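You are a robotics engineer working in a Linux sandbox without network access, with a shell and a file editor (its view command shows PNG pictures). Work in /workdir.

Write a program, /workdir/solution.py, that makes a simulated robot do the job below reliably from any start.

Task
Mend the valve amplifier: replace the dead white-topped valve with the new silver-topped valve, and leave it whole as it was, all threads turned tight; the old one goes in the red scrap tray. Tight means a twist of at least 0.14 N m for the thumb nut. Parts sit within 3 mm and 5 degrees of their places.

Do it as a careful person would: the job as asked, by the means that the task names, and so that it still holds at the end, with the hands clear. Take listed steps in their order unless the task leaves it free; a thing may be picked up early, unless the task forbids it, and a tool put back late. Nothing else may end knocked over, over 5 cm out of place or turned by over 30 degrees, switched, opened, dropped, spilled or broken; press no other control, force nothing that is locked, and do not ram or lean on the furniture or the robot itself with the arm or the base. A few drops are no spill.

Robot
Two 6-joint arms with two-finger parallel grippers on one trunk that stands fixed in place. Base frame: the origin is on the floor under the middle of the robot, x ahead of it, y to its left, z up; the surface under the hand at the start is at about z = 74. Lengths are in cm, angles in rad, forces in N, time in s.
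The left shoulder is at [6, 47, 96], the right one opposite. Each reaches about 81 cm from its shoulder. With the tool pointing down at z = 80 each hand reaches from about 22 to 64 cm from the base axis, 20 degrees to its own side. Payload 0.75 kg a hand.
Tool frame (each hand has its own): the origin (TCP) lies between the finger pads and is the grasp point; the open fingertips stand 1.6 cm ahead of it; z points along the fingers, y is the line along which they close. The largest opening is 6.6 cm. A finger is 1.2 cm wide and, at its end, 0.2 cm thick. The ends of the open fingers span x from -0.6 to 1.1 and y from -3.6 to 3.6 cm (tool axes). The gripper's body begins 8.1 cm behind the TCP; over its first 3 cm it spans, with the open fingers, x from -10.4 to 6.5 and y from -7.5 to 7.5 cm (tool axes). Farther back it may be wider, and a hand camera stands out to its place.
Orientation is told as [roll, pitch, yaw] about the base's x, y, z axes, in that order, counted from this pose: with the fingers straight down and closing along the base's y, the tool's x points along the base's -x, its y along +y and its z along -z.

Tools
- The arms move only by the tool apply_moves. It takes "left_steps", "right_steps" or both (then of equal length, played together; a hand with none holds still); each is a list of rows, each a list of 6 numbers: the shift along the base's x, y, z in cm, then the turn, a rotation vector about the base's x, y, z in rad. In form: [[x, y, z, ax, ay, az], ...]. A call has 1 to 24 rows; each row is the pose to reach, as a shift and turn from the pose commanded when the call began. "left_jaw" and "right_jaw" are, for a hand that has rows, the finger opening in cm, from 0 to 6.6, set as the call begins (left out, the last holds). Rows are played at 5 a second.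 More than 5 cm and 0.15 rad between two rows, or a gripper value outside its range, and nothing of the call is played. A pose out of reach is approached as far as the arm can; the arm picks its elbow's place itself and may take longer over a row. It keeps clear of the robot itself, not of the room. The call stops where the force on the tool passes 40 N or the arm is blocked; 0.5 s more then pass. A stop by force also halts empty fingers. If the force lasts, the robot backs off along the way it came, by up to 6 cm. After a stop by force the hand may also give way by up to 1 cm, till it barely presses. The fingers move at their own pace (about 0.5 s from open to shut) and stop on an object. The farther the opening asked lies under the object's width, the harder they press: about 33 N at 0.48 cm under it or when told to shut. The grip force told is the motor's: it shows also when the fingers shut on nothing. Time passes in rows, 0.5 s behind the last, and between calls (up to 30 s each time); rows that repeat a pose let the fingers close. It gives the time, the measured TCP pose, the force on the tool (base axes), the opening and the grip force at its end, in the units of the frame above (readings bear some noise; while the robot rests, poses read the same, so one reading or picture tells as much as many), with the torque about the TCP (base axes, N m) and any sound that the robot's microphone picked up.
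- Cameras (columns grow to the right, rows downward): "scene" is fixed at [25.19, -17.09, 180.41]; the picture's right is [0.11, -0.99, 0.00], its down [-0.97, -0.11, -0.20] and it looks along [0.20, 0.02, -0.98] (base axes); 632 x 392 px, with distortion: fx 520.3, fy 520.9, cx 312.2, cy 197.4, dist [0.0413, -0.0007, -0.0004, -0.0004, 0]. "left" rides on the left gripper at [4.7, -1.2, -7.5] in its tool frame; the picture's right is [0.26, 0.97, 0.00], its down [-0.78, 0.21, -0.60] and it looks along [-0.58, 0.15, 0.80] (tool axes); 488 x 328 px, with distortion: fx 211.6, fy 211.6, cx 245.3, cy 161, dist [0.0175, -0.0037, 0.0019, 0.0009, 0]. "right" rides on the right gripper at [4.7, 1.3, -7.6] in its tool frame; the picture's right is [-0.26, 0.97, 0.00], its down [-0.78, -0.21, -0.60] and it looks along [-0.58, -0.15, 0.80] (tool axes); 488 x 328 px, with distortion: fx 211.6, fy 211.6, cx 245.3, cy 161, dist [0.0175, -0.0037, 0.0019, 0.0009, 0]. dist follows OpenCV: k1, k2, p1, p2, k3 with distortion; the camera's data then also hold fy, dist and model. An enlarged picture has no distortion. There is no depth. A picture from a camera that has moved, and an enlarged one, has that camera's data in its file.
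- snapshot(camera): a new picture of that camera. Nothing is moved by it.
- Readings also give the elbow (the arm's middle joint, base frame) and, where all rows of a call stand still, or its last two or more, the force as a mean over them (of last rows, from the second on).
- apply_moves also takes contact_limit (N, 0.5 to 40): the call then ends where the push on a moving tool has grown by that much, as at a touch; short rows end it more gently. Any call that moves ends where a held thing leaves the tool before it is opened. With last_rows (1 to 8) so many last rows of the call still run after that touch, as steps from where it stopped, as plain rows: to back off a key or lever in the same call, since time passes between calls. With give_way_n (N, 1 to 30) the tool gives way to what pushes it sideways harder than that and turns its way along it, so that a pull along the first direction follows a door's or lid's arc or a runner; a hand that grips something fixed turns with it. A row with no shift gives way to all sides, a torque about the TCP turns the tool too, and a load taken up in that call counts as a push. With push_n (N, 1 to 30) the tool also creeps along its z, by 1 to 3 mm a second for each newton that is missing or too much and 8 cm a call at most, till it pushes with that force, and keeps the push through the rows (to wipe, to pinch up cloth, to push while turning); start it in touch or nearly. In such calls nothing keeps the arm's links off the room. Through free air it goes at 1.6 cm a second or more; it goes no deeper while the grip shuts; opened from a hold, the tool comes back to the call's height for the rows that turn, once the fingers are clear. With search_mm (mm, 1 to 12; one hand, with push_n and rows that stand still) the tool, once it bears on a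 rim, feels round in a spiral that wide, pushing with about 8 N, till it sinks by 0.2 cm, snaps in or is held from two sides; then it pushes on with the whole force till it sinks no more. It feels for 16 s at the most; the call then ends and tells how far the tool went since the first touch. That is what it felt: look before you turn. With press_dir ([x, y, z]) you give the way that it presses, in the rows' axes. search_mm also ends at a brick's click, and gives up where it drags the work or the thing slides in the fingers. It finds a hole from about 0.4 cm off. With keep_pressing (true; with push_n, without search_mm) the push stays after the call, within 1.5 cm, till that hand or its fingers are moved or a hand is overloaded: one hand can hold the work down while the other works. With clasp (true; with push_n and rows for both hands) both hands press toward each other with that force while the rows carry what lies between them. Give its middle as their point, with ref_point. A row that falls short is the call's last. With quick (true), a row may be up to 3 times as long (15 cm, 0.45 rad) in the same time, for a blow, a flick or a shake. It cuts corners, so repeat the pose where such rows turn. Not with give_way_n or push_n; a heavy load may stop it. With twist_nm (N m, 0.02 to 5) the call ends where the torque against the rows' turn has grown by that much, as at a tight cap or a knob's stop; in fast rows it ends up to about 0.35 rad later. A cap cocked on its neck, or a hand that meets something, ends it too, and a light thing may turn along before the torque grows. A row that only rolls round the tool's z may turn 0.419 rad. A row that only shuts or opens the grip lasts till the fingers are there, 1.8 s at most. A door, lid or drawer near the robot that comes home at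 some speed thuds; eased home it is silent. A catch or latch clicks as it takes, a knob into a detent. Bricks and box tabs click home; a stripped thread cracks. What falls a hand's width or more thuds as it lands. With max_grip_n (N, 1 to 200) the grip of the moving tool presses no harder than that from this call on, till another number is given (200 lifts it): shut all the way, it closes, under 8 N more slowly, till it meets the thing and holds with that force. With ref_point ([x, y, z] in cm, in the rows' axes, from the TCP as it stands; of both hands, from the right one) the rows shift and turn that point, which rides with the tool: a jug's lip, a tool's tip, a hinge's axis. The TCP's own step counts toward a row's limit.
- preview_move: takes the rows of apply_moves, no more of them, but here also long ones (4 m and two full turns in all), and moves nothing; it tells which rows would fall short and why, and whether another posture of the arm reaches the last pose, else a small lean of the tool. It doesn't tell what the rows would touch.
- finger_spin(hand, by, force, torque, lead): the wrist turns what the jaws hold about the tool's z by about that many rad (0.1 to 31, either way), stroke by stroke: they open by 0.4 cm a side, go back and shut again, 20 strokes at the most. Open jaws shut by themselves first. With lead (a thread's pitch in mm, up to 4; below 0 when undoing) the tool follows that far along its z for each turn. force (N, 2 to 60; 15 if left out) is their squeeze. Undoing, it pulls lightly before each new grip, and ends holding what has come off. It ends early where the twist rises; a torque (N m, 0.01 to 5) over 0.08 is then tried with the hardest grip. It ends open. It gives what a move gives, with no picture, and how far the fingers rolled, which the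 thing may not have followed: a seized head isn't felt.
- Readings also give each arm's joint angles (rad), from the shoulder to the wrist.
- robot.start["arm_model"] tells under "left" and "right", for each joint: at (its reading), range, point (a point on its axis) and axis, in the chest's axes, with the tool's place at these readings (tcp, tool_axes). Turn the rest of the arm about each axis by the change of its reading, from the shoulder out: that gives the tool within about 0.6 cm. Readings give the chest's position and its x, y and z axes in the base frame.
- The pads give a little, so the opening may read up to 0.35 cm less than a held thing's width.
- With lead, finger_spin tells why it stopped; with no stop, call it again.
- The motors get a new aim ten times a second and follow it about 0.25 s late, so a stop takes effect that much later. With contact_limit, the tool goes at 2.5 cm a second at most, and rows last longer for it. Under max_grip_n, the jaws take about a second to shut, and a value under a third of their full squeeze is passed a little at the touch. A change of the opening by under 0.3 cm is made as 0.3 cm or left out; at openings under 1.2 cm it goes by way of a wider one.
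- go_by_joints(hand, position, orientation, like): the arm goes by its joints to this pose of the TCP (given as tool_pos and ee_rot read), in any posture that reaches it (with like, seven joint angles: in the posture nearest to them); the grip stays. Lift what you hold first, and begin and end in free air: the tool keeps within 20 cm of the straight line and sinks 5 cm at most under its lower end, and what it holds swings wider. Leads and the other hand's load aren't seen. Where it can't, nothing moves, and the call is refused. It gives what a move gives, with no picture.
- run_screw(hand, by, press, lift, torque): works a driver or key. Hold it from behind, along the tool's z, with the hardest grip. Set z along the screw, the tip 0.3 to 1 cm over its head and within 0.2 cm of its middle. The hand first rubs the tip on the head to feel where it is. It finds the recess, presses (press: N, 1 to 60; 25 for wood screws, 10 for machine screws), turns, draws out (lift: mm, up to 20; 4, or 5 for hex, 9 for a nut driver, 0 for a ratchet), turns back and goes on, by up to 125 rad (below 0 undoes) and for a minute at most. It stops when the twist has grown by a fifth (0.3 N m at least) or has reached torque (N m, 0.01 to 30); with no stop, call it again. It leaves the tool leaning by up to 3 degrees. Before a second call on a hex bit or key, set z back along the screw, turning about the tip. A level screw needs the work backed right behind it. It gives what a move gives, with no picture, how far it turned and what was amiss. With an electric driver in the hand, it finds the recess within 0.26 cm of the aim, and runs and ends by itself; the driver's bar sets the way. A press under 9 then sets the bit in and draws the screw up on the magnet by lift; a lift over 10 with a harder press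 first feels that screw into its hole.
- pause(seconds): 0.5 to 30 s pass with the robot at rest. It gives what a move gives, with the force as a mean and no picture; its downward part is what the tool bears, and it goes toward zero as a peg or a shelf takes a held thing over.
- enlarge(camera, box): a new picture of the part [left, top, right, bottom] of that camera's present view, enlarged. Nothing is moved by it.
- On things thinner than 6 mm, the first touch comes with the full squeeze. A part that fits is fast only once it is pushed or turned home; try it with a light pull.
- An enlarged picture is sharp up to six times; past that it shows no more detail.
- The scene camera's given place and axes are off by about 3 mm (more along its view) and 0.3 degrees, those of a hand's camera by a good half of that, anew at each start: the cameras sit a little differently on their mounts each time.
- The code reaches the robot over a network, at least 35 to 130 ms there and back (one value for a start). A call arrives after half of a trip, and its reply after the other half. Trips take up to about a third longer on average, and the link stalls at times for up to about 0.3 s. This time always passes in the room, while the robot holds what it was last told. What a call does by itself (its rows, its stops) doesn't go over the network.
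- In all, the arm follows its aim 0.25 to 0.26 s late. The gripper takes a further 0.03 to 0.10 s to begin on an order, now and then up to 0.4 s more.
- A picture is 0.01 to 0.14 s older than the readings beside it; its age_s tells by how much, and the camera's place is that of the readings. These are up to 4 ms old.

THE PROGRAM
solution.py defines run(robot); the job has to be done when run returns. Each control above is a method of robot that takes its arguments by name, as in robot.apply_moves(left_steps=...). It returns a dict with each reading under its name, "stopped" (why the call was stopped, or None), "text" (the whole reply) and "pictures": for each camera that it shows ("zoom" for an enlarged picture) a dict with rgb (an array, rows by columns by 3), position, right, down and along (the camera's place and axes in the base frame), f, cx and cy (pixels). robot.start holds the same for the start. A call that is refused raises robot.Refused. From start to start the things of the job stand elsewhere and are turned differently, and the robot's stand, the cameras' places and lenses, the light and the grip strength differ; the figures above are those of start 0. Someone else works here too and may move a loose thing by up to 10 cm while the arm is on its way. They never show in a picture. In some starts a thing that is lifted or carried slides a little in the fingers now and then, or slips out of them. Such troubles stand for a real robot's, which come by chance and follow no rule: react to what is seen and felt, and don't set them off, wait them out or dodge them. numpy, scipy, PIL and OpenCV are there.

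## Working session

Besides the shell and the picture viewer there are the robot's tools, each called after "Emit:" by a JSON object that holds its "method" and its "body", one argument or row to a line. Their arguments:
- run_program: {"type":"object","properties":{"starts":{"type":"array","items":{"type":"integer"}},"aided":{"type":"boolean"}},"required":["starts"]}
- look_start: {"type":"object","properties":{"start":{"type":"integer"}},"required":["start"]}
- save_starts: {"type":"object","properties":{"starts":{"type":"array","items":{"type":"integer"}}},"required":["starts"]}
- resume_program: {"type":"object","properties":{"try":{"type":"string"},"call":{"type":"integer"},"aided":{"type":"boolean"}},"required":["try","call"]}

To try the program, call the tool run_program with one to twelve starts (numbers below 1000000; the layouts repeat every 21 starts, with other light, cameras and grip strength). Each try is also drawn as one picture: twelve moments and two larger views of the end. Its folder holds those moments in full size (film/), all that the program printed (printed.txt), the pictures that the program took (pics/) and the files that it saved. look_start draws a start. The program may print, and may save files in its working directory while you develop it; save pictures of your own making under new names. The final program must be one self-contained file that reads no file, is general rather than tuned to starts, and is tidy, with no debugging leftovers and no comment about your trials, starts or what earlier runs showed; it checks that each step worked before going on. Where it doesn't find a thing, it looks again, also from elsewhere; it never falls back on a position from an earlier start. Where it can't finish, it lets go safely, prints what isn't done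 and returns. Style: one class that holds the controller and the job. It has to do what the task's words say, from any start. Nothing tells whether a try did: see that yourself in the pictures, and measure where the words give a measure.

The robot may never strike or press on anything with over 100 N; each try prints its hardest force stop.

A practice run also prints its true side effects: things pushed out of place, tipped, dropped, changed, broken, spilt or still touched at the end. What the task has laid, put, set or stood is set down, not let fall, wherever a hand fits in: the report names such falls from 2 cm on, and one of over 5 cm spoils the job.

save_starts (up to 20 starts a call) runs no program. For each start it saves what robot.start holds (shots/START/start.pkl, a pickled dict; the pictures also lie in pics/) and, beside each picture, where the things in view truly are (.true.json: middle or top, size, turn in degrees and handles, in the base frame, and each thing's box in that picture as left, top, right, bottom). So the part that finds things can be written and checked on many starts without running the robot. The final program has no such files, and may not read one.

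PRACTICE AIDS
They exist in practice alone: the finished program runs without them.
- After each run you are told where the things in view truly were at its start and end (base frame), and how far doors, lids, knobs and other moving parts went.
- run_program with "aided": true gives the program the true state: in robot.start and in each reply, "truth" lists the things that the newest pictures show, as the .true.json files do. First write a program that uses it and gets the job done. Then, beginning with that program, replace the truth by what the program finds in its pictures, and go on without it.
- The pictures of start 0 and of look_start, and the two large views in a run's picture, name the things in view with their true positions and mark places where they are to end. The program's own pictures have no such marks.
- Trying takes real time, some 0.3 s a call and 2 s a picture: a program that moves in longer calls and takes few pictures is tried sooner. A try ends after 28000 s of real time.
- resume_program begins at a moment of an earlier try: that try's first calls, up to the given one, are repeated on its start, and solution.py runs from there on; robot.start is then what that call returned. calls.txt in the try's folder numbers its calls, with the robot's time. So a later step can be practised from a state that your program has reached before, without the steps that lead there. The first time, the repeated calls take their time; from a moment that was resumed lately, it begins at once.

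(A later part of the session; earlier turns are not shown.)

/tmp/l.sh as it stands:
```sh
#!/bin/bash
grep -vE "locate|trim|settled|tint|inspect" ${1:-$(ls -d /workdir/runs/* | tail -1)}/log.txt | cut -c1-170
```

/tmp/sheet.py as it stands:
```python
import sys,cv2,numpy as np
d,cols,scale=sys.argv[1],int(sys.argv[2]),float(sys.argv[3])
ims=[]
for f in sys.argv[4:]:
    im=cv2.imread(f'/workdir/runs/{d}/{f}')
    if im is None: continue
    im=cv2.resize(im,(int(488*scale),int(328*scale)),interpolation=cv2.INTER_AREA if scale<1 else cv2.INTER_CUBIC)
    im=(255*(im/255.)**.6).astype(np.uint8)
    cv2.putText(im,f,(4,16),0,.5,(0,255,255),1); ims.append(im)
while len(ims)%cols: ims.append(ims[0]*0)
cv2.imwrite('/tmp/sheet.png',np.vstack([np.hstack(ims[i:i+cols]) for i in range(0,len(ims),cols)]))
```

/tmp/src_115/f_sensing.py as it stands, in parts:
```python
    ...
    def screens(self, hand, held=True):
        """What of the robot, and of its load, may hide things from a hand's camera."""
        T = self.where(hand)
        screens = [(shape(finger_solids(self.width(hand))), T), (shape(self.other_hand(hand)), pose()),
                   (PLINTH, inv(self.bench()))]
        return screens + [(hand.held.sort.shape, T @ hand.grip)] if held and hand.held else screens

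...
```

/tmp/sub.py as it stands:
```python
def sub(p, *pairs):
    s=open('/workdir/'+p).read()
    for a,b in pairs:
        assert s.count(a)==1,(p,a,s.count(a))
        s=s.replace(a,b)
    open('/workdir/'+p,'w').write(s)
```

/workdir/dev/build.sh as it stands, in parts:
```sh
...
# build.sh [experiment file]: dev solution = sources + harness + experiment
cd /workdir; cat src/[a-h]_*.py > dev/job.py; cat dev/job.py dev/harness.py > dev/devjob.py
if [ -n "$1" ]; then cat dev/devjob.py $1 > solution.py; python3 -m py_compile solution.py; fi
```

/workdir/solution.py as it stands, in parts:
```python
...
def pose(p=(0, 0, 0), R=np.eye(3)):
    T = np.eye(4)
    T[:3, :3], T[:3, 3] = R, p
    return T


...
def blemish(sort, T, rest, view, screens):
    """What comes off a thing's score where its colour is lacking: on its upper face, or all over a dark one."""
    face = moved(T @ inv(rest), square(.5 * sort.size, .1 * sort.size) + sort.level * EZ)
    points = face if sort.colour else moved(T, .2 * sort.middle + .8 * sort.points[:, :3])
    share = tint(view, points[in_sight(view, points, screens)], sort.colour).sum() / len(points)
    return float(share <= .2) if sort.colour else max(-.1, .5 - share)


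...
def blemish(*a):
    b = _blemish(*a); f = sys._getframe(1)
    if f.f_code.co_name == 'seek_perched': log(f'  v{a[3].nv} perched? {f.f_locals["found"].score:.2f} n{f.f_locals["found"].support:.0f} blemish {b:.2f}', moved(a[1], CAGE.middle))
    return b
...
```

```bash
cd /workdir; bash /tmp/l.sh | sed -n 5,45p; sed -n 60,200p src/f_sensing.py
```

```text
[648s c497] DROP at [-4.64  0.09 15.11]
     heard: thud call 14
[649s c499] TRUE [(array([-15.97,   1.58,   2.9 ]), -76.0, 90, [74.0, 79.6])]
[649s c499] RECOVER <run_path>.Trouble: dropped
  v504 spot cage 0.36 n143 [0.18 0.26 4.89] by [0.18 0.26 0.55] [ 4.4  1.5 -0.1] BAD
  v505 recognise cage 0.60 [-12.47   5.87   2.19] [-0.88 -0.22  0.43] n46 1.7s
  v506 recognise cage 0.57 [-1.23 10.23  3.84] [-0. -0.  1.] n84 2.3s
  v507 recognise cage 0.69 [ 4.47 -1.06  5.09] [0.42 0.11 0.9 ] n68 2.1s
  v509 spot cage 0.44 n189 [0.12 1.12 5.17] by [0.12 1.12 0.83] [ 5.5 -2.9  0.4] BAD
  v510 recognise cage 0.58 [-0.83 15.4  -0.02] [-0.  0.  1.] n67 1.5s
  v511 recognise cage 0.60 [ 1.97 -1.49  1.25] [-0.43 -0.    0.9 ] n62 1.7s
  v512 recognise cage 0.49 [-3.04 -8.07  2.48] [0.9  0.01 0.44] n65 1.9s
  v513 recognise cage 0.63 [-1.36  1.    2.9 ] [-0.03 -0.    1.  ] n100 1.9s
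  v515 spot cage 0.81 n103 [ 0.13 -0.1   4.74] by [ 0.13 -0.1   0.4 ] [ 1.2  1.3 -0.1] 
[678s c516] SEATED cage [0.   0.   4.74]
[678s c516] plan cage 0.18 0.0s right [ 0.65  0.67  1.21  0.06  1.3  -0.91] -> [0.  0.  3.8] [ 0.65  0.69  1.22  0.06  1.28 -0.91]
  v517 spot cage 0.44 n122 [ 0.01 -0.04  4.75] by [ 0.01 -0.04  0.01] [ 0.1 -0.  -0.3] BAD
[694s c531] grasp cage 3.52 [-4.6 -3.2  0.8]
[694s c531] RECOVER <run_path>.Trouble: the cage is not where it was
  v519 spot cage 0.52 n100 [-0.26 -0.19  4.08] by [-0.26 -0.19 -0.26] [-1.4  4.5 -0.3] 
  v520 recognise cage 0.86 [-12.97   4.22   1.22] [-0.42 -0.1   0.9 ] n30 1.3s
  v521 recognise cage 0.41 [-9.99 12.24  6.56] [ 0.52 -0.73  0.44] n85 1.8s
  v522 recognise cage 0.46 [5.82 3.44 6.25] [0.09 0.9  0.44] n93 1.7s
  v523 recognise cage 0.57 [10.65 -6.02 13.84] [-0.9   0.    0.44] n59 1.0s
  v525 spot cage 0.51 n185 [-1.33  0.79  5.22] by [-1.33  0.79  0.88] [ 4.9 12.2  0.8] 
  v526 recognise cage 0.56 [-0.15 15.1   0.1 ] [-0. -0.  1.] n51 1.7s
  v527 recognise cage 0.51 [ 5.05 -7.92 -0.11] [-0.  0.  1.] n66 2.0s
  v528 recognise cage 0.71 [-1.17 -3.33  2.98] [ 1. -0. -0.] n23 1.7s
  v529 recognise cage 0.66 [1.33 6.79 3.78] [0. 0. 1.] n36 1.9s
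  v531 spot cage 0.62 n169 [ 0.59 -0.35  4.77] by [ 0.59 -0.35  0.43] [-0.   5.6  0.1] 
  v532 recognise cage 0.65 [-20.19  -0.04   2.74] [0.97 0.24 0.  ] n97 2.3s
[723s c551] plan cage inf 0.0s
[723s c551] plan cage inf 0.0s
[723s c551] set upright [-15.48   1.14   2.8 ] [0.97 0.24 0.  ]
[723s c551] TRUE [(array([-16.24,   1.75,   2.92]), -76.0, 90, [74.0, 79.6])]
  v534 spot cage 0.72 n173 [-20.32   0.13   2.65] by [-0.13  0.17 -0.15] [ 0.1 -0.2 -0.1] 
  v534 face n63 mean 111 mod 0.634
[729s c554] top toward [-0.97 -0.24 -0.  ]
[729s c554] TRUE [(array([-16.11,   1.85,   2.92]), -76.0, 90, [74.0, 79.6])]
  v536 spot cage 0.62 n200 [-10.74   2.39   2.75] by [ 0.16 -0.09 -0.05] [-0.1 -0.   0.3] 
  v538 spot cage 0.58 n151 [-10.72   2.36   2.81] by [ 0.02 -0.03  0.01] [ 0.1 -0.  -0.7] 
            view.T = self.where(hand) @ hand.mount
        return found

    def inspect(self, hand, views):
        """Measure how the held part sits in the fingers: about as it was taken, unless it has clearly slid."""
        sort, T, fingers = hand.held.sort, self.where(hand), self.screens(hand, held=False)
        pad, fits = moved(inv(hand.taken), PAD), []
        for shifts, pitch in ([.12, .025, .08], .015), ([.5, .025, .9], .12):
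            cov = doubt(hand.taken, shifts, [.005, pitch, .005])
            found = match(sort.shape, T @ hand.taken, cov, views[-1], fingers, pad, tries=600)
            fits.append(fit(sort.shape, T @ hand.taken, 4 * cov, views, fingers, pad, (3, 3), found.T))
        slid = fits[1].score > fits[0].score + .07
        found = fits[int(slid)]
        found.good = found.score > .35
        if found.good:
            hand.grip = inv(T) @ found.T
            hand.taken = hand.grip if slid else hand.taken
        return found

    def sight(self, hand, focus=None, radius=3., slack=1.):
        """Look, all round and closely at a point, and learn where the hand and what it holds are."""
        views = [self.look(hand)] + ([] if focus is None else [self.look(hand, focus, radius)])
        self.locate(hand, views, slack)
        if hand.held:
            self.inspect(hand, views)
        return views

    def spot(self, hand, thing, view, spread=.35, height=None):
        """Measure a thing that should be near its known place. One that rests on something keeps its height."""
        sort, screens = thing.sort, self.screens(hand) + [(self.scene(without=thing), pose())]
        height = thing.unrest if height is None else height
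        swing = .001 if is_round(sort, thing.T) else spread / min(6, 2 * sort.span)
        cov = doubt(thing.T, [spread, spread, height], [height / 10, height / 10, swing])
        found = match(sort.shape, thing.T, cov, view, screens, sort.middle, tries=600)
        good = found.score > .85 * sort.clear
        if good and sort.span > 3 and not (thing.fitted or is_round(sort, thing.T)):
            found = match_along(sort, found, cov, view, screens)
        found.good = good
        if good and not thing.fitted:
            step = np.r_[moved(found.T, sort.middle) - moved(thing.T, sort.middle), gap(found.T, thing.T)[3:]]
            axes = np.kron(np.eye(2), thing.T[:3, :3].T)
            thing.T = nudged(thing.T, axes @ (step * [1, 1, 0, 0, 0, 1]), sort.middle) if height < .1 else found.T
        return found

    def seek(self, hand, thing, view, centre, radius, best):
        """Look closely at the patches of a thing's colour that a view shows within a square, and within reach.

        Gives the best sighting so far. A thing that has been lost may lie on top of another, or lean on it.
        """
        sort, screens = thing.sort, self.screens(hand) + [(self.scene(without=thing), pose())]
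        floor = self.scene(without=thing, small=False) if radius < 20 else shape([])
        spots = patches(sort, view, screens, centre, radius, floor)
        ahead = moved(self.bench(), spots)[:, 0]
        for patch in spots[(ahead > NEAR_X - 6) & (ahead < FAR_X + 3)][:4]:
            close = self.look(hand, patch, 1.7 * sort.span + 1)
            found = recognise(sort, close, screens, patch)
            if found.support > 30:
                score, T, unrest = found.score, settled(found.T, sort, found.rest, patch[2] - sort.level), .04
                if thing.last is not None and sort.span > 3:
                    cov = doubt(T, [.8, .8, 1.2], [.15, .15, .1])
                    free = match(sort.shape, T, cov, close, screens, sort.middle, tries=4000)
                    if free.score > score + .08:
                        score, T, unrest = free.score, free.T, .4
                score -= blemish(sort, T, found.rest, close, screens)
                if score > best.score:
                    best = Record(score=score, T=T, unrest=unrest)
            if best.score > sort.clear + max(.15, sort.wary):
                break
        return best

    def seek_seated(self, hand, thing):
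        """See whether a thing that was lost over a seat has dropped back onto it."""
        sort, block = thing.sort, self.things['block']
        seats = [thing.seat] + [block.T @ pose(BLOCK_Z * EZ)] * (sort is VALVE) if block.T is not None else [thing.seat]
        for seat in seats:
            if seat is not None and thing.last is not None and norm(thing.last[:2] - seat[:2, 3]) < 4:
                thing.T = shifted(seat, .4 * sort.entry * EZ)
                view = self.look(hand, moved(seat, sort.middle), sort.span + 2)
                found = self.spot(hand, thing, view, .15, .5)
                if sort is CAGE:
                    found.score -= blemish(sort, found.T, pose(), view, self.screens(hand)) / 2
                if found.score > sort.clear and found.support > 25 and norm((found.T - seat)[:2, 3]) < 1:
                    thing.T, thing.fitted = shifted(seat, (found.T - seat)[2, 3] * EZ), seat is thing.seat
                    return True
                thing.T = None
        return False

    def lookouts(self, hand):
        """Poses from which a hand's camera sees the table in front of the robot."""
        stands = (33, 14, 0, .12), (33, 14, 0, -.15), (35, 36, 0, -.15), (35, 36, 0, .15), (31, 14, np.pi, 0)
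        return [self.in_front(x, -y * hand.side, 108, yaw, lean) for x, y, yaw, lean in stands]

    def find_amplifier(self, hand):
        for k in range(len(self.lookouts(hand))):
            self.travel(hand, self.lookouts(hand)[k], jaw=6.6)
            view, screens = self.look(hand), self.screens(hand)
            bench = self.bench()
            for patch in patches(AMPLIFIER, view, screens, view.T[:2, 3] + [20, 0], 36)[:3]:
                found, kept = recognise(AMPLIFIER, view, screens, patch, slack=7), (self.state.copy(), self.cov.copy())
                if found.score > .4 and found.support > 50:
                    T = bench @ found.T
                    self.state[42:] = T[0, 3], T[1, 3], 0, np.arctan2(T[1, 0], T[0, 0])
                    self.cov[42:, 42:] = np.diag([3, 3, .5, .1]) ** 2
                    if self.locate(hand, [self.look(hand)]).score > .62:
                        return
                    self.state, self.cov = kept
        raise Trouble('the amplifier was not found')

    def recall(self, thing):
        """Look for a thing if it is missing, first with the hand on the side where it was."""
        if thing.T is None and not self.holder(thing):
            leftward = thing.sort is TRAY if thing.last is None else moved(self.bench(), thing.last)[1] > 5
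            if not any(self.find(self.use(hand), thing) for hand in self.hands[::-1 if leftward else 1]):
                raise Trouble(f'the {thing.name} was not found')

    def find(self, hand, thing):
        """Look for a thing: round where it was last, then from one lookout after another."""
        middle = moved(inv(self.bench()), [42, -20 * hand.side, 74])
        places = [(lookout, middle, 30) for lookout in self.lookouts(hand)]
        if thing.last is not None:
            x, y, _ = moved(self.bench(), thing.last)
            height = 105 if thing.sort is CAGE else 98
            above = [self.in_front(np.clip(x, 30, 50), y, height, yaw) for yaw in (0, np.pi, 2, -2)]
            places = [(T, thing.last, 16) for T in above if within_range(self.solve(hand, T))] + places
        best = Record(score=thing.sort.clear, T=None, unrest=thing.unrest)
        for lookout, centre, radius in [(None, *places[0][1:])] + places:
            with suppress(Trouble):
                if lookout is not None:
                    self.travel(hand, lookout, jaw=6.6)
                view = self.sight(hand)[0]
                if self.seek_seated(hand, thing):
                    return True
                best = self.seek(hand, thing, view, centre, radius, best)
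            if best.score > thing.sort.clear + thing.sort.wary:
                break
        thing.T, thing.unrest = best.T, best.unrest
        return thing.T is not None
```

```bash
cd /workdir; python3 /tmp/sheet.py runs/118_start164 3 0.85 v503.png s505.jpg v508.png v514.png p515.jpg v518.png v524.png v530.png s532.jpg; sed -n 150,239p src/d_vision.py
```

```text
def colour_cast(rgb):
    """The chroma of a picture that shows mostly the grey table and the black fingers."""
    pixels = rgb.reshape(-1, 3)
    return np.median(chroma(pixels[pixels.sum(1) > pixels.sum(1).mean()]), axis=0)


def colours(view, points):
    pixels = np.round(project(view, moved(inv(view.T), points))).astype(int)
    return view.image[pixels[:, 1], pixels[:, 0]]


def tint(view, points, colour):
    """How much of a colour, or of darkness, a view shows at some points: up to 1, below 0 if far too much."""
    rgb = colours(view, points)
    if colour is None:
        return np.clip(1.6 - 2 * rgb.sum(1) / np.percentile(view.image[::4, ::4].sum(2), 70), 0, 1)
    colour = np.array(colour) / np.dot(colour, colour)
    along, across = ((chroma(rgb) - view.cast) @ np.c_[colour, colour @ [[0, 1], [-1, 0]]]).T
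    hue = np.exp(-(across / (.35 * np.maximum(along, .6))) ** 2)
    return np.clip(along, 0, 1) * hue - 2 * np.clip(along - 2.3, 0, 1)


def blemish(sort, T, rest, view, screens):
    """What comes off a thing's score where its colour is lacking: on its upper face, or all over a dark one."""
    face = moved(T @ inv(rest), square(.5 * sort.size, .1 * sort.size) + sort.level * EZ)
    points = face if sort.colour else moved(T, .2 * sort.middle + .8 * sort.points[:, :3])
    share = tint(view, points[in_sight(view, points, screens)], sort.colour).sum() / len(points)
    return float(share <= .2) if sort.colour else max(-.1, .5 - share)


def doubt(T, shifts, turns):
    """A covariance for a part at T, in its own axes, from spreads along and about the outer axes."""
    axes = np.kron(np.eye(2), T[:3, :3])
    return axes.T @ np.diag(np.r_[shifts, turns] ** 2) @ axes


def is_round(sort, T):
    """Whether a thing in this pose looks the same from all sides."""
    return not sort.folds and abs(T[2, 2]) > .99


def settled(T, sort, rest, height):
    """The nearest pose in which a thing rests in a given way on a level surface."""
    R = T[:3, :3] @ rest[:3, :3].T
    flat = pose(height * EZ) @ turned(np.arctan2(R[1, 0] - R[0, 1], R[0, 0] + R[1, 1])) @ rest
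    return shifted(flat, (moved(T, sort.middle) - moved(flat, sort.middle)) * [1, 1, 0])


def match_along(sort, found, cov, view, screens):
    """The fit found for a long thing, or a clearly better one along its length, where its sides look the same."""
    length = EY if sort.folds else EZ
    wide = cov + np.diag(np.r_[4 * length, 0, 0, 0])
    fits = [match(sort.shape, found.T @ pose(far * length), wide, view, screens, sort.middle) for far in (-7, -3, 3, 7)]
    better = [other for other in fits if other.score > found.score + .08 and other.support > .6 * found.support]
    return max(better, key=lambda other: other.score, default=found)


def patches(sort, view, screens, centre, radius, floor=shape([])):
    """Where, within a square on the table or on a floor, a view shows a thing's colour; the clearest first."""
    step = max(.3, sort.size / 4)
    grid = on_top(floor, square(radius, step) + [centre[0], centre[1], 0]) + sort.level * EZ
    seen, heat = in_sight(view, grid, screens), np.zeros(len(grid), np.float32)
    heat[seen] = tint(view, grid[seen], sort.colour)
    heat = cv2.GaussianBlur(heat.reshape(round(len(grid) ** .5), -1), (0, 0), .6 * sort.size / step)
    peaks = np.flatnonzero((heat == cv2.dilate(heat, np.ones((9, 9), np.uint8))) & (heat > .2))
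    return grid[peaks[np.argsort(grid[peaks, 2] - 3 * heat.flat[peaks])]]


def recognise(sort, view, screens, patch, slack=1):
    """The best fit of a thing that rests at a patch; slack widens its height and tilt."""
    offsets, fits = square(max(1.2 * sort.size, .6 * sort.span), .15 * sort.size), []
    blur = int(np.clip(.2 * sort.size * view.f / norm(view.T[:3, 3] - patch), 2, 7))
    for rest in sort.rests:
        period, rated = .1 if is_round(sort, rest) else 2 * np.pi / max(1, sort.folds), []
        for yaw in np.arange(-period / 2, period / 2, np.pi / 18):
            T = pose(patch - sort.level * EZ) @ turned(yaw) @ rest
            edge = outline(sort.shape, T, view, screens)
            if len(edge.points) >= 12:
                merit = rate(view, edge, T, np.c_[offsets @ T[:3, :3], 0 * offsets], np.zeros(3), blur)
                rated.append((merit.max(), shifted(T, offsets[merit.argmax()])))
        starts = [T for _, T in sorted(rated, key=lambda item: -item[0])]
        for T in starts[:3] + [T for T in starts if T[:3, 2] @ starts[0][:3, 2] < .5][:1]:
            swing = .001 if is_round(sort, T) else .08
            cov = doubt(T, [.2 * sort.size, .2 * sort.size, .2 * slack], [.006 * slack, .006 * slack, swing])
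            fits.append(match(sort.shape, T, cov, view, screens, sort.middle, tries=600))
            fits[-1].rest = rest
    return max(fits, key=lambda found: (found.score - .25) * found.support ** .5, default=Record(score=0, support=0))

[ WARN:0@0.006] global loadsave.cpp:275 findDecoder imread_('/workdir/runs/runs/118_start164/v503.png'): can't open/read file: check file path/integrity
[ WARN:0@0.006] global loadsave.cpp:275 findDecoder imread_('/workdir/runs/runs/118_start164/s505.jpg'): can't open/read file: check file path/integrity
[ WARN:0@0.006] global loadsave.cpp:275 findDecoder imread_('/workdir/runs/runs/118_start164/v508.png'): can't open/read file: check file path/integrity
[ WARN:0@0.006] global loadsave.cpp:275 findDecoder imread_('/workdir/runs/runs/118_start164/v514.png'): can't open/read file: check file path/integrity
[ WARN:0@0.006] global loadsave.cpp:275 findDecoder imread_('/workdir/runs/runs/118_start164/p515.jpg'): can't open/read file: check file path/integrity
[ WARN:0@0.006] global loadsave.cpp:275 findDecoder imread_('/workdir/runs/runs/118_start164/v518.png'): can't open/read file: check file path/integrity
[ WARN:0@0.006] global loadsave.cpp:275 findDecoder imread_('/workdir/runs/runs/118_start164/v524.png'): can't open/read file: check file path/integrity
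[ WARN:0@0.006] global loadsave.cpp:275 findDecoder imread_('/workdir/runs/runs/118_start164/v530.png'): can't open/read file: check file path/integrity
[ WARN:0@0.006] global loadsave.cpp:275 findDecoder imread_('/workdir/runs/runs/118_start164/s532.jpg'): can't open/read file: check file path/integrity
Traceback (most recent call last):
  File "/tmp/sheet.py", line 11, in <module>
    cv2.imwrite('/tmp/sheet.png',np.vstack([np.hstack(ims[i:i+cols]) for i in range(0,len(ims),cols)]))
                                 ~~~~~~~~~^^^^^^^^^^^^^^^^^^^^^^^^^^^^^^^^^^^^^^^^^^^^^^^^^^^^^^^^^^^^
ValueError: need at least one array to concatenate
```

View /tmp/sheet.png

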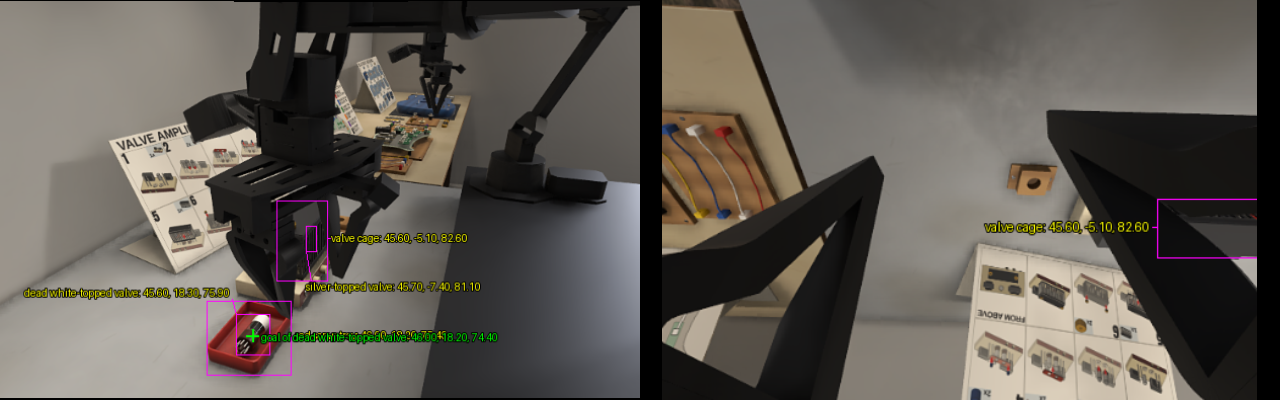

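```bash
cd /workdir; python3 /tmp/sheet.py 118_start164 3 0.85 v503.png s505.jpg v508.png v514.png p515.jpg v518.png v524.png v530.png s532.jpg
```

```text
(no output)
```

View /tmp/sheet.png

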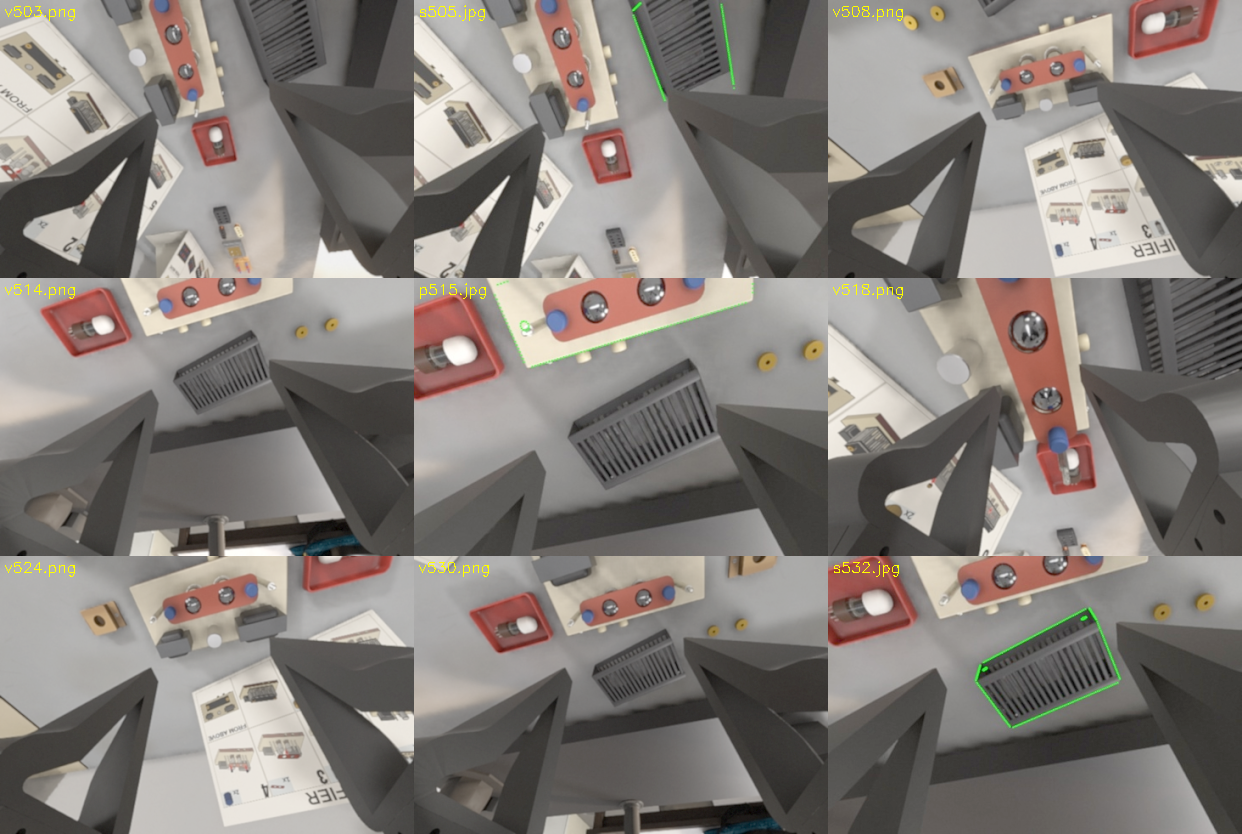

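```bash
cd /workdir; sed -n 1,28p src/d_vision.py; sed -n 1,32p src/f_sensing.py; ls -d runs/*/log.pkl | wc -l; du -sh runs; df -h /workdir | tail -1
```

```text
# ------------------------------------------------------------------------------------------------ vision
# A view is an undistorted picture with its focal length f, its centre c, its colour cast and the camera's
# pose T. Screens are pairs of a shape and its pose that may hide what is looked for.

def camera_pose(picture):
    axes = np.c_[picture['right'], picture['down'], picture['along']]
    return pose(picture['position'], Rotation.from_matrix(axes).as_matrix())


def make_view(picture, T, cast):
    return Record(image=cv2.GaussianBlur(picture['rgb'].astype(np.float32), (0, 0), .7), f=picture['f'],
                  c=np.array([picture['cx'], picture['cy']]), T=T, cast=cast, maps={})


def project(view, points):
    return points[..., :2] / np.maximum(points[..., 2:], .5) * view.f + view.c


def in_sight(view, points, screens, margin=3):
    """Which points lie within the picture and behind no screen."""
    ahead = moved(inv(view.T), points)
    pixels = project(view, ahead)
    inside = (pixels > margin) & (pixels < np.array(view.image.shape[1::-1]) - 1 - margin)
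    seen = (ahead[:, 2] > 1) & inside.all(1)
    for body, T in screens:
        seen[seen] = ~hidden(body, moved(inv(T), points[seen]), moved(inv(T), view.T[:3, 3]), .02)
    return seen

    # -------------------------------------------------------------------------------------------- seeing

    def look(self, hand, focus=None, radius=None):
        """A view from a hand's camera: all of it, or enlarged to a ball round a point."""
        T, corners = self.where(hand) @ hand.mount, np.r_[0, 0, hand.size]
        if focus is not None:
            ahead = moved(inv(T), focus)
            half = np.clip(radius * hand.f / max(ahead[2], 1) / hand.size[1], 1 / 12, 1 / 2) * hand.size
            middle = np.clip(project(hand, ahead), half, hand.size - half)
            corners = np.r_[middle - half, middle + half]
        reply = self.robot.enlarge(camera=hand.name, box=[round(corner) for corner in corners])
        return make_view(reply['pictures']['zoom'], T, hand.cast)

    def screens(self, hand, held=True):
        """What of the robot, and of its load, may hide things from a hand's camera."""
        T = self.where(hand)
        screens = [(shape(finger_solids(self.width(hand))), T), (shape(self.other_hand(hand)), pose()),
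                   (PLINTH, inv(self.bench()))]
        return screens + [(hand.held.sort.shape, T @ hand.grip)] if held and hand.held else screens

    def calibrate(self, hand):
        """Find where the camera sits on the hand, from the fingers in its picture."""
        T = self.where(hand)
        view = self.look(hand, moved(T, EZ), 3.5)
        cov = np.diag([.17, .17, .17, .002, .002, .002]) ** 2
        found = match(finger_edges(self.width(hand)), T, cov, view, about=hand.mount[:3, 3])
        if found.score > .5:
            hand.mount = inv(found.T) @ view.T
        return found

    def locate(self, hand, views, slack=1.):
        """Learn where a hand is from how the amplifier and the block show in its views."""
193
12G	runs
/dev/vda        252G   14G   68G  17% /
```

```bash
cd /workdir; sed -i 's#dev/devjob.py#dev/job.py#; s#^import os, glob;#import os, glob, pickle;#' /tmp/sb.py; sed -i '3i np.set_printoptions(precision=2, suppress=True)' /tmp/sb.py; timeout 570 python3 /tmp/sb.py 2>&1 | tail -25
```

```text
147 110
old 133 1
full 113 0
b4 130 0
b3 110 0
off 133 0
lo 111 0
[[0.   0.86 0.5  0.27 0.  ]
 [0.   0.8  0.5  0.23 0.  ]
 [0.   0.71 0.47 0.81 0.04]
 [0.   0.72 0.5  0.43 0.01]
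 [0.   0.67 0.4  0.5  0.21]
 [0.   0.67 0.4  0.5  0.2 ]
 [0.   0.66 0.39 0.62 0.18]
 [0.   0.65 0.37 0.62 0.2 ]]
[[ 1.    0.49 -0.1   0.14  0.64]
 [ 1.    0.71 -0.1   0.51  0.76]
 [ 1.    0.81 -0.1   0.78  0.82]
 [ 1.    0.86  0.21  1.    0.88]]
```

```bash
cd /workdir; cat > /tmp/ed.py <<'E'
exec(open('/tmp/sub.py').read())
sub('src/f_sensing.py', ("found.score -= blemish(sort, found.T, pose(), view, self.screens(hand)) / 2", "found.score += .1 - blemish(sort, found.T, pose(), view, self.screens(hand))"))
E
python3 /tmp/ed.py && cat src/[a-h]_*.py > solution.py && awk 'length>120' solution.py; python3 -m py_compile solution.py; python3 -m pyflakes solution.py 2>/dev/null; cp solution.py /tmp/cand_119.py; rm -rf /tmp/src_119; cp -r src /tmp/src_119; wc -l solution.py
```

```text
1865 solution.py
```

Emit:
{"method": "run_program", "body": {
  "starts": [246,247,248,249,250,251,252,253,254,255,256,257]
}}

```text
start 246: the program ran to its end; ended at 1151 s after 888 calls; force stops 0; side effects: none; picture: runs/119_start246/film.png
truly, at the start (base frame, cm): valve cage middle [50.7, -15.0, 82.6], turned -90.0 degrees; silver-topped valve middle [50.7, -12.6, 81.1], turned -90.0 degrees; silver-topped valve middle [56.6, -41.4, 75.5], turned -109.0 degrees; thumb nut middle [50.7, -7.2, 88.2], turned -90.0 degrees; thumb nut middle [50.7, -22.8, 88.2], turned -90.0 degrees; dead white-topped valve middle [50.7, -17.4, 81.1], turned -90.0 degrees; amp scrap top [51.0, 8.2, 74.4], turned -90.0 degrees; amplifier chassis middle [53.0, -15.0, 81.3], turned -90.0 degrees; red scrap tray middle [51.0, 8.2, 75.4], turned -90.0 degrees
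truly, at the end (base frame, cm): valve cage middle [50.5, -15.1, 82.6], turned -90.0 degrees; silver-topped valve middle [50.6, -17.4, 81.1], turned 2.0 degrees; thumb nut middle [50.5, -7.2, 88.2], turned -67.0 degrees; thumb nut middle [50.6, -22.8, 88.2], turned -2.0 degrees; dead white-topped valve middle [50.2, 9.5, 75.9], turned -178.0 degrees; amp scrap top [51.0, 8.3, 74.4], turned -89.0 degrees; pickup cover middle [56.5, 41.5, 74.9], turned -90.0 degrees
Trouble: the new valve is not where it was.
The amplifier is mended.

start 247: the program ran to its end; ended at 1133 s after 813 calls; force stops 0; side effects: none; picture: runs/119_start247/film.png
truly, at the start (base frame, cm): valve cage middle [45.7, -5.0, 82.6], turned -90.0 degrees; silver-topped valve middle [45.7, -2.6, 81.1], turned -90.0 degrees; silver-topped valve middle [37.1, -33.7, 75.5], turned -41.0 degrees; thumb nut middle [45.7, 2.8, 88.2], turned -90.0 degrees; thumb nut middle [45.7, -12.8, 88.2], turned -90.0 degrees; dead white-topped valve middle [45.7, -7.4, 81.1], turned -90.0 degrees; amp scrap top [46.0, 18.2, 74.4], turned -90.0 degrees; red scrap tray middle [46.0, 18.2, 75.4], turned -90.0 degrees; amplifier chassis middle [47.9, -5.0, 81.3], turned -90.0 degrees
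truly, at the end (base frame, cm): valve cage middle [45.6, -5.0, 82.6], turned -90.0 degrees; silver-topped valve middle [45.6, -2.6, 81.1], turned -90.0 degrees; thumb nut middle [45.6, 2.8, 88.2], turned -41.0 degrees; thumb nut middle [45.6, -12.8, 88.2], turned -51.0 degrees; dead white-topped valve middle [45.7, 19.1, 75.9], turned -179.0 degrees; amp scrap top [46.0, 18.2, 74.4], turned -90.0 degrees; pickup cover middle [51.5, 51.5, 74.9], turned -90.0 degrees; red scrap tray middle [46.0, 18.2, 75.4], turned -90.0 degrees; cream coil middle [47.5, 64.0, 74.6], turned -86.0 degrees
The amplifier is mended.

start 248: the program ran to its end; ended at 1053 s after 775 calls; force stops 0; side effects: none; picture: runs/119_start248/film.png
truly, at the start (base frame, cm): valve cage middle [45.7, -15.0, 82.6], turned -90.0 degrees; silver-topped valve middle [45.7, -12.6, 81.1], turned -90.0 degrees; silver-topped valve middle [54.9, -38.3, 75.5], turned 155.0 degrees; thumb nut middle [45.7, -7.2, 88.2], turned -90.0 degrees; thumb nut middle [45.7, -22.8, 88.2], turned -90.0 degrees; dead white-topped valve middle [45.7, -17.4, 81.1], turned -90.0 degrees; amp scrap top [46.0, 8.2, 74.4], turned -90.0 degrees; red scrap tray middle [46.0, 8.2, 75.4], turned -90.0 degrees; amplifier chassis middle [48.0, -15.0, 81.3], turned -90.0 degrees
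truly, at the end (base frame, cm): valve cage middle [45.5, -15.1, 82.6], turned -90.0 degrees; thumb nut middle [45.6, -7.2, 88.2], turned -2.0 degrees; thumb nut middle [45.6, -22.8, 88.2], turned 0.0 degrees; dead white-topped valve middle [45.6, 8.3, 75.9], turned -177.0 degrees; amp scrap top [46.0, 8.2, 74.4], turned -90.0 degrees; pickup cover middle [51.5, 41.5, 74.9], turned -90.0 degrees; cream coil middle [47.5, 54.0, 74.6], turned -86.0 degrees; black coil middle [54.0, 54.0, 74.6], turned -93.0 degrees; amplifier chassis middle [47.9, -15.0, 81.3], turned -90.0 degrees
The amplifier is mended.

start 249: the program ran to its end; ended at 1136 s after 835 calls; force stops 0; side effects: none; picture: runs/119_start249/film.png
truly, at the start (base frame, cm): valve cage middle [45.7, -15.0, 82.6], turned -90.0 degrees; silver-topped valve middle [45.7, -12.6, 81.1], turned -90.0 degrees; silver-topped valve middle [30.9, -18.3, 75.5], turned 175.0 degrees; thumb nut middle [45.7, -7.2, 88.2], turned -90.0 degrees; thumb nut middle [45.7, -22.8, 88.2], turned -90.0 degrees; dead white-topped valve middle [45.7, -17.4, 81.1], turned -90.0 degrees; amp scrap top [46.0, 8.2, 74.4], turned -90.0 degrees; red scrap tray middle [46.0, 8.2, 75.4], turned -90.0 degrees; amplifier chassis middle [48.0, -15.0, 81.3], turned -90.0 degrees
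truly, at the end (base frame, cm): valve cage middle [45.5, -15.1, 82.6], turned -89.0 degrees; silver-topped valve middle [45.5, -12.7, 81.1], turned -89.0 degrees; silver-topped valve middle [45.6, -17.5, 81.1], turned 0.0 degrees; thumb nut middle [45.5, -7.3, 88.2], turned 0.0 degrees; thumb nut middle [45.6, -22.9, 88.2], turned -1.0 degrees; dead white-topped valve middle [43.7, 8.5, 75.9], turned -179.0 degrees; amp scrap top [46.0, 8.2, 74.4], turned -90.0 degrees; pickup cover middle [51.5, 41.5, 74.9], turned -90.0 degrees; cream coil middle [47.5, 54.0, 74.6], turned -86.0 degrees; black coil middle [54.0, 54.0, 74.6], turned -93.0 degrees; amplifier chassis middle [47.8, -15.0, 81.3], turned -89.0 degrees
The amplifier is mended.

start 250: the program ran to its end; ended at 1247 s after 975 calls; force stops 0; side effects: none; picture: runs/119_start250/film.png
truly, at the start (base frame, cm): valve cage middle [50.7, -15.0, 82.6], turned -90.0 degrees; silver-topped valve middle [50.7, -12.6, 81.1], turned -90.0 degrees; silver-topped valve middle [35.5, -33.9, 75.5], turned 104.0 degrees; thumb nut middle [50.7, -7.2, 88.2], turned -90.0 degrees; thumb nut middle [50.7, -22.8, 88.2], turned -90.0 degrees; dead white-topped valve middle [50.7, -17.4, 81.1], turned -90.0 degrees; amp scrap top [51.0, 8.2, 74.4], turned -90.0 degrees; red scrap tray middle [51.0, 8.2, 75.4], turned -90.0 degrees; amplifier chassis middle [52.9, -15.0, 81.3], turned -90.0 degrees
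truly, at the end (base frame, cm): valve cage middle [50.6, -15.0, 82.6], turned -90.0 degrees; silver-topped valve middle [50.6, -17.4, 81.2], turned 1.0 degrees; thumb nut middle [50.7, -7.2, 88.2], turned 41.0 degrees; thumb nut middle [50.6, -22.8, 88.2], turned -3.0 degrees; dead white-topped valve middle [50.8, 6.9, 75.9], turned -178.0 degrees; amp scrap top [51.0, 8.2, 74.4], turned -90.0 degrees; pickup cover middle [56.5, 41.5, 74.9], turned -90.0 degrees
Trouble: the left cap is not where it was.
The amplifier is mended.

start 251: the program ran to its end; ended at 1205 s after 880 calls; force stops 1, the hardest at 40 N; side effects: none; picture: runs/119_start251/film.png
truly, at the start (base frame, cm): valve cage middle [45.7, -5.0, 82.6], turned -90.0 degrees; silver-topped valve middle [45.7, -2.6, 81.1], turned -90.0 degrees; silver-topped valve middle [35.2, 2.1, 75.5], turned -29.0 degrees; thumb nut middle [45.7, 2.8, 88.2], turned -90.0 degrees; thumb nut middle [45.7, -12.8, 88.2], turned -90.0 degrees; dead white-topped valve middle [45.7, -7.4, 81.1], turned -90.0 degrees; amp scrap top [46.0, 18.2, 74.4], turned -90.0 degrees; red scrap tray middle [46.0, 18.2, 75.4], turned -90.0 degrees; amplifier chassis middle [47.9, -5.0, 81.3], turned -90.0 degrees
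truly, at the end (base frame, cm): valve cage middle [45.6, -5.1, 82.6], turned -90.0 degrees; silver-topped valve middle [45.7, -2.6, 81.1], turned -90.0 degrees; silver-topped valve middle [45.7, -7.4, 81.1], turned -46.0 degrees; thumb nut middle [45.7, 2.8, 88.2], turned 18.0 degrees; thumb nut middle [45.7, -12.8, 88.2], turned -1.0 degrees; dead white-topped valve middle [45.7, 18.2, 75.9], turned -179.0 degrees; amp scrap top [46.0, 18.2, 74.4], turned -90.0 degrees; pickup cover middle [51.5, 51.5, 74.9], turned -90.0 degrees; red scrap tray middle [46.0, 18.2, 75.4], turned -90.0 degrees; cream coil middle [47.5, 64.0, 74.6], turned -86.0 degrees
Trouble: the right arm was stopped (stopped in row 2 (right hand): the force on the tool passed its limit at 40 N (the readings are from after the stop); the commanded pose is now the measured one).
Trouble: the retainer is not where it was.
The amplifier is mended.

start 252: the program ran to its end; ended at 996 s after 768 calls; force stops 0; side effects: none; picture: runs/119_start252/film.png
truly, at the start (base frame, cm): valve cage middle [45.7, -15.0, 82.6], turned -90.0 degrees; silver-topped valve middle [45.7, -12.6, 81.1], turned -90.0 degrees; silver-topped valve middle [46.0, -29.9, 75.5], turned 88.0 degrees; thumb nut middle [45.7, -7.2, 88.2], turned -90.0 degrees; thumb nut middle [45.7, -22.8, 88.2], turned -90.0 degrees; dead white-topped valve middle [45.7, -17.4, 81.1], turned -90.0 degrees; amp scrap top [46.0, 8.2, 74.4], turned -90.0 degrees; red scrap tray middle [46.0, 8.2, 75.4], turned -90.0 degrees; amplifier chassis middle [47.9, -15.0, 81.3], turned -90.0 degrees
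truly, at the end (base frame, cm): valve cage middle [45.5, -15.1, 82.6], turned -90.0 degrees; thumb nut middle [45.6, -7.2, 88.2], turned 179.0 degrees; thumb nut middle [45.6, -22.8, 88.2], turned -47.0 degrees; dead white-topped valve middle [45.6, 7.9, 75.9], turned -178.0 degrees; amp scrap top [46.0, 8.2, 74.4], turned -90.0 degrees; pickup cover middle [51.5, 41.5, 74.9], turned -90.0 degrees; cream coil middle [47.5, 54.0, 74.6], turned -86.0 degrees; black coil middle [54.0, 54.0, 74.6], turned -93.0 degrees; amplifier chassis middle [47.9, -15.0, 81.3], turned -90.0 degrees
Trouble: the left nut is not where it was.
The amplifier is mended.

start 253: the program ran to its end; ended at 1165 s after 825 calls; force stops 0; side effects: none; picture: runs/119_start253/film.png
truly, at the start (base frame, cm): valve cage middle [45.7, -10.0, 82.6], turned -90.0 degrees; silver-topped valve middle [45.7, -7.6, 81.1], turned -90.0 degrees; silver-topped valve middle [33.6, -22.6, 75.5], turned -119.0 degrees; thumb nut middle [45.7, -2.2, 88.2], turned -90.0 degrees; thumb nut middle [45.7, -17.8, 88.2], turned -90.0 degrees; dead white-topped valve middle [45.7, -12.4, 81.1], turned -90.0 degrees; amp scrap top [46.0, 13.2, 74.4], turned -90.0 degrees; amplifier chassis middle [48.0, -10.0, 81.3], turned -90.0 degrees; red scrap tray middle [46.0, 13.2, 75.4], turned -90.0 degrees
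truly, at the end (base frame, cm): valve cage middle [45.6, -10.0, 82.6], turned -91.0 degrees; silver-topped valve middle [45.6, -12.4, 81.1], turned -1.0 degrees; thumb nut middle [45.6, -2.2, 88.2], turned -42.0 degrees; thumb nut middle [45.6, -17.8, 88.2], turned -52.0 degrees; dead white-topped valve middle [45.6, 14.0, 75.9], turned -179.0 degrees; amp scrap top [46.0, 13.2, 74.4], turned -90.0 degrees; pickup cover middle [51.5, 46.5, 74.9], turned -90.0 degrees; red scrap tray middle [46.0, 13.2, 75.4], turned -90.0 degrees
The amplifier is mended.

start 254: the program ran to its end; ended at 1071 s after 807 calls; force stops 0; side effects: none; picture: runs/119_start254/film.png
truly, at the start (base frame, cm): valve cage middle [45.7, -5.0, 82.6], turned -90.0 degrees; silver-topped valve middle [45.7, -2.6, 81.1], turned -90.0 degrees; silver-topped valve middle [35.0, -31.5, 75.5], turned 102.0 degrees; thumb nut middle [45.7, 2.8, 88.2], turned -90.0 degrees; thumb nut middle [45.7, -12.8, 88.2], turned -90.0 degrees; dead white-topped valve middle [45.7, -7.4, 81.1], turned -90.0 degrees; amp scrap top [46.0, 18.2, 74.4], turned -90.0 degrees; amplifier chassis middle [47.9, -5.0, 81.3], turned -90.0 degrees; red scrap tray middle [46.0, 18.2, 75.4], turned -90.0 degrees
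truly, at the end (base frame, cm): valve cage middle [45.6, -5.0, 82.6], turned -90.0 degrees; silver-topped valve middle [45.7, -7.4, 81.1], turned 1.0 degrees; thumb nut middle [45.7, 2.8, 88.2], turned 66.0 degrees; thumb nut middle [45.7, -12.8, 88.2], turned -3.0 degrees; dead white-topped valve middle [45.4, 18.3, 75.9], turned -178.0 degrees; amp scrap top [46.0, 18.2, 74.4], turned -90.0 degrees; pickup cover middle [51.5, 51.5, 74.9], turned -90.0 degrees; red scrap tray middle [46.0, 18.2, 75.4], turned -90.0 degrees; cream coil middle [47.5, 64.0, 74.6], turned -86.0 degrees
The amplifier is mended.

start 255: the program ran to its end; ended at 1043 s after 756 calls; force stops 0; side effects: none; picture: runs/119_start255/film.png
truly, at the start (base frame, cm): valve cage middle [45.7, -5.0, 82.6], turned -90.0 degrees; silver-topped valve middle [37.1, -30.9, 75.5], turned -127.0 degrees; thumb nut middle [45.7, 2.8, 88.2], turned -90.0 degrees; thumb nut middle [45.7, -12.8, 88.2], turned -90.0 degrees; dead white-topped valve middle [45.7, -7.4, 81.1], turned -90.0 degrees; amp scrap top [46.0, 18.2, 74.4], turned -90.0 degrees; amplifier chassis middle [47.9, -5.0, 81.3], turned -90.0 degrees; red scrap tray middle [46.0, 18.2, 75.4], turned -90.0 degrees
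truly, at the end (base frame, cm): valve cage middle [45.7, -5.1, 82.6], turned -90.0 degrees; silver-topped valve middle [45.7, -7.4, 81.1], turned -2.0 degrees; thumb nut middle [45.7, 2.8, 88.2], turned 124.0 degrees; thumb nut middle [45.6, -12.8, 88.2], turned -4.0 degrees; amp scrap top [46.0, 18.2, 74.4], turned -90.0 degrees; pickup cover middle [51.5, 51.5, 74.9], turned -90.0 degrees; red scrap tray middle [46.0, 18.2, 75.4], turned -90.0 degrees; cream coil middle [47.5, 64.0, 74.6], turned -86.0 degrees
The amplifier is mended.

start 256: the program ran to its end; ended at 1195 s after 932 calls; force stops 10, the hardest at 51 N; side effects: none; picture: runs/119_start256/film.png
truly, at the start (base frame, cm): valve cage middle [45.7, -5.0, 82.6], turned -90.0 degrees; silver-topped valve middle [54.2, -25.2, 75.5], turned 33.0 degrees; thumb nut middle [45.7, 2.8, 88.2], turned -90.0 degrees; thumb nut middle [45.7, -12.8, 88.2], turned -90.0 degrees; dead white-topped valve middle [45.7, -7.4, 81.1], turned -90.0 degrees; amp scrap top [46.0, 18.2, 74.4], turned -90.0 degrees; amplifier chassis middle [48.0, -5.0, 81.3], turned -90.0 degrees; red scrap tray middle [46.0, 18.2, 75.4], turned -90.0 degrees
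truly, at the end (base frame, cm): valve retainer middle [45.7, -5.0, 85.1], turned -90.0 degrees; valve cage middle [31.4, -13.0, 78.9], turned -84.0 degrees; silver-topped valve middle [45.7, -2.6, 81.1], turned -90.0 degrees; silver-topped valve middle [45.7, -7.4, 81.1], turned 46.0 degrees; push-on cap middle [45.7, 0.6, 86.1], turned -90.0 degrees; push-on cap middle [45.7, -10.6, 86.1], turned -90.0 degrees; thumb nut middle [34.6, 10.4, 74.7], turned -70.0 degrees; thumb nut middle [34.4, -26.0, 74.7], turned 177.0 degrees; dead white-topped valve middle [45.7, 19.3, 75.9], turned -179.0 degrees; amp scrap top [46.0, 18.2, 74.4], turned -90.0 degrees; pickup cover middle [51.5, 51.5, 74.9], turned -90.0 degrees; red scrap tray middle [46.0, 18.2, 75.4], turned -90.0 degrees; cream coil middle [47.5, 64.0, 74.6], turned -86.0 degrees
Trouble: the right arm was stopped (stopped in row 14 (right hand): the held thing left the tool; the commanded pose is now the measured one).
Trouble: the right arm was stopped (stopped in row 11 (right hand): the held thing left the tool; the commanded pose is now the measured one).
Trouble: the retainer is not where it was.
Trouble: the right arm was stopped (stopped in row 14 (right hand): the force on the tool passed its limit at 40 N (the readings are from after the stop); the commanded pose is now the measured one).
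Trouble: the right arm was stopped (stopped in row 10 (right hand): the force on the tool passed its limit at 40 N (the readings are from after the stop); the commanded pose is now the measured one).
Trouble: the right arm was stopped (stopped in row 10 (right hand): the force on the tool passed its limit at 42 N (the readings are from after the stop); the commanded pose is now the measured one).
Trouble: the right arm was stopped (stopped in row 9 (right hand): the force on the tool passed its limit at 40 N (the readings are from after the stop); the commanded pose is now the measured one).
Trouble: the right arm was stopped (stopped in row 10 (right hand): the force on the tool passed its limit at 40 N (the readings are from after the stop); the commanded pose is now the measured one).
Trouble: the right arm was stopped (stopped in row 13 (right hand): the force on the tool passed its limit at 40 N (the readings are from after the stop); the commanded pose is now the measured one).
Trouble: the right arm was stopped (stopped in row 16 (right hand): the force on the tool passed its limit at 40 N (the readings are from after the stop); the commanded pose is now the measured one).
Trouble: the right arm was stopped (stopped in row 10 (right hand): the force on the tool passed its limit at 40 N (the readings are from after the stop); the commanded pose is now the measured one).
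Trouble: the right arm was stopped (stopped in row 10 (right hand): the force on the tool passed its limit at 40 N (the readings are from after the stop); the commanded pose is now the measured one).
Trouble: the right arm was stopped (stopped in row 10 (right hand): the force on the tool passed its limit at 51 N (the readings are from after the stop); the commanded pose is now the measured one).
Not done: put the cage back, tighten the right nut, tighten the left nut, put the dead valve in the tray.

start 257: the program ran to its end; ended at 1197 s after 923 calls; force stops 0; side effects: none; picture: runs/119_start257/film.png
truly, at the start (base frame, cm): valve cage middle [45.7, -5.0, 82.6], turned -90.0 degrees; silver-topped valve middle [58.5, -30.5, 75.5], turned 99.0 degrees; thumb nut middle [45.7, 2.8, 88.2], turned -90.0 degrees; thumb nut middle [45.7, -12.8, 88.2], turned -90.0 degrees; dead white-topped valve middle [45.7, -7.4, 81.1], turned -90.0 degrees; amp scrap top [46.0, 18.2, 74.4], turned -90.0 degrees; amplifier chassis middle [47.9, -5.0, 81.3], turned -90.0 degrees; red scrap tray middle [46.0, 18.2, 75.4], turned -90.0 degrees
truly, at the end (base frame, cm): valve cage middle [45.6, -4.8, 82.6], turned -90.0 degrees; thumb nut middle [45.6, 2.9, 88.2], turned 109.0 degrees; thumb nut middle [45.6, -12.7, 88.2], turned -46.0 degrees; dead white-topped valve middle [45.8, 18.1, 75.9], turned -180.0 degrees; amp scrap top [46.0, 18.2, 74.4], turned -90.0 degrees; pickup cover middle [51.5, 51.5, 74.9], turned -90.0 degrees; red scrap tray middle [46.0, 18.2, 75.4], turned -90.0 degrees
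Trouble: the retainer is not where it was.
Trouble: the right arm was stopped (stopped in row 19 (right hand): the held thing left the tool; the commanded pose is now the measured one).
The amplifier is mended.
```

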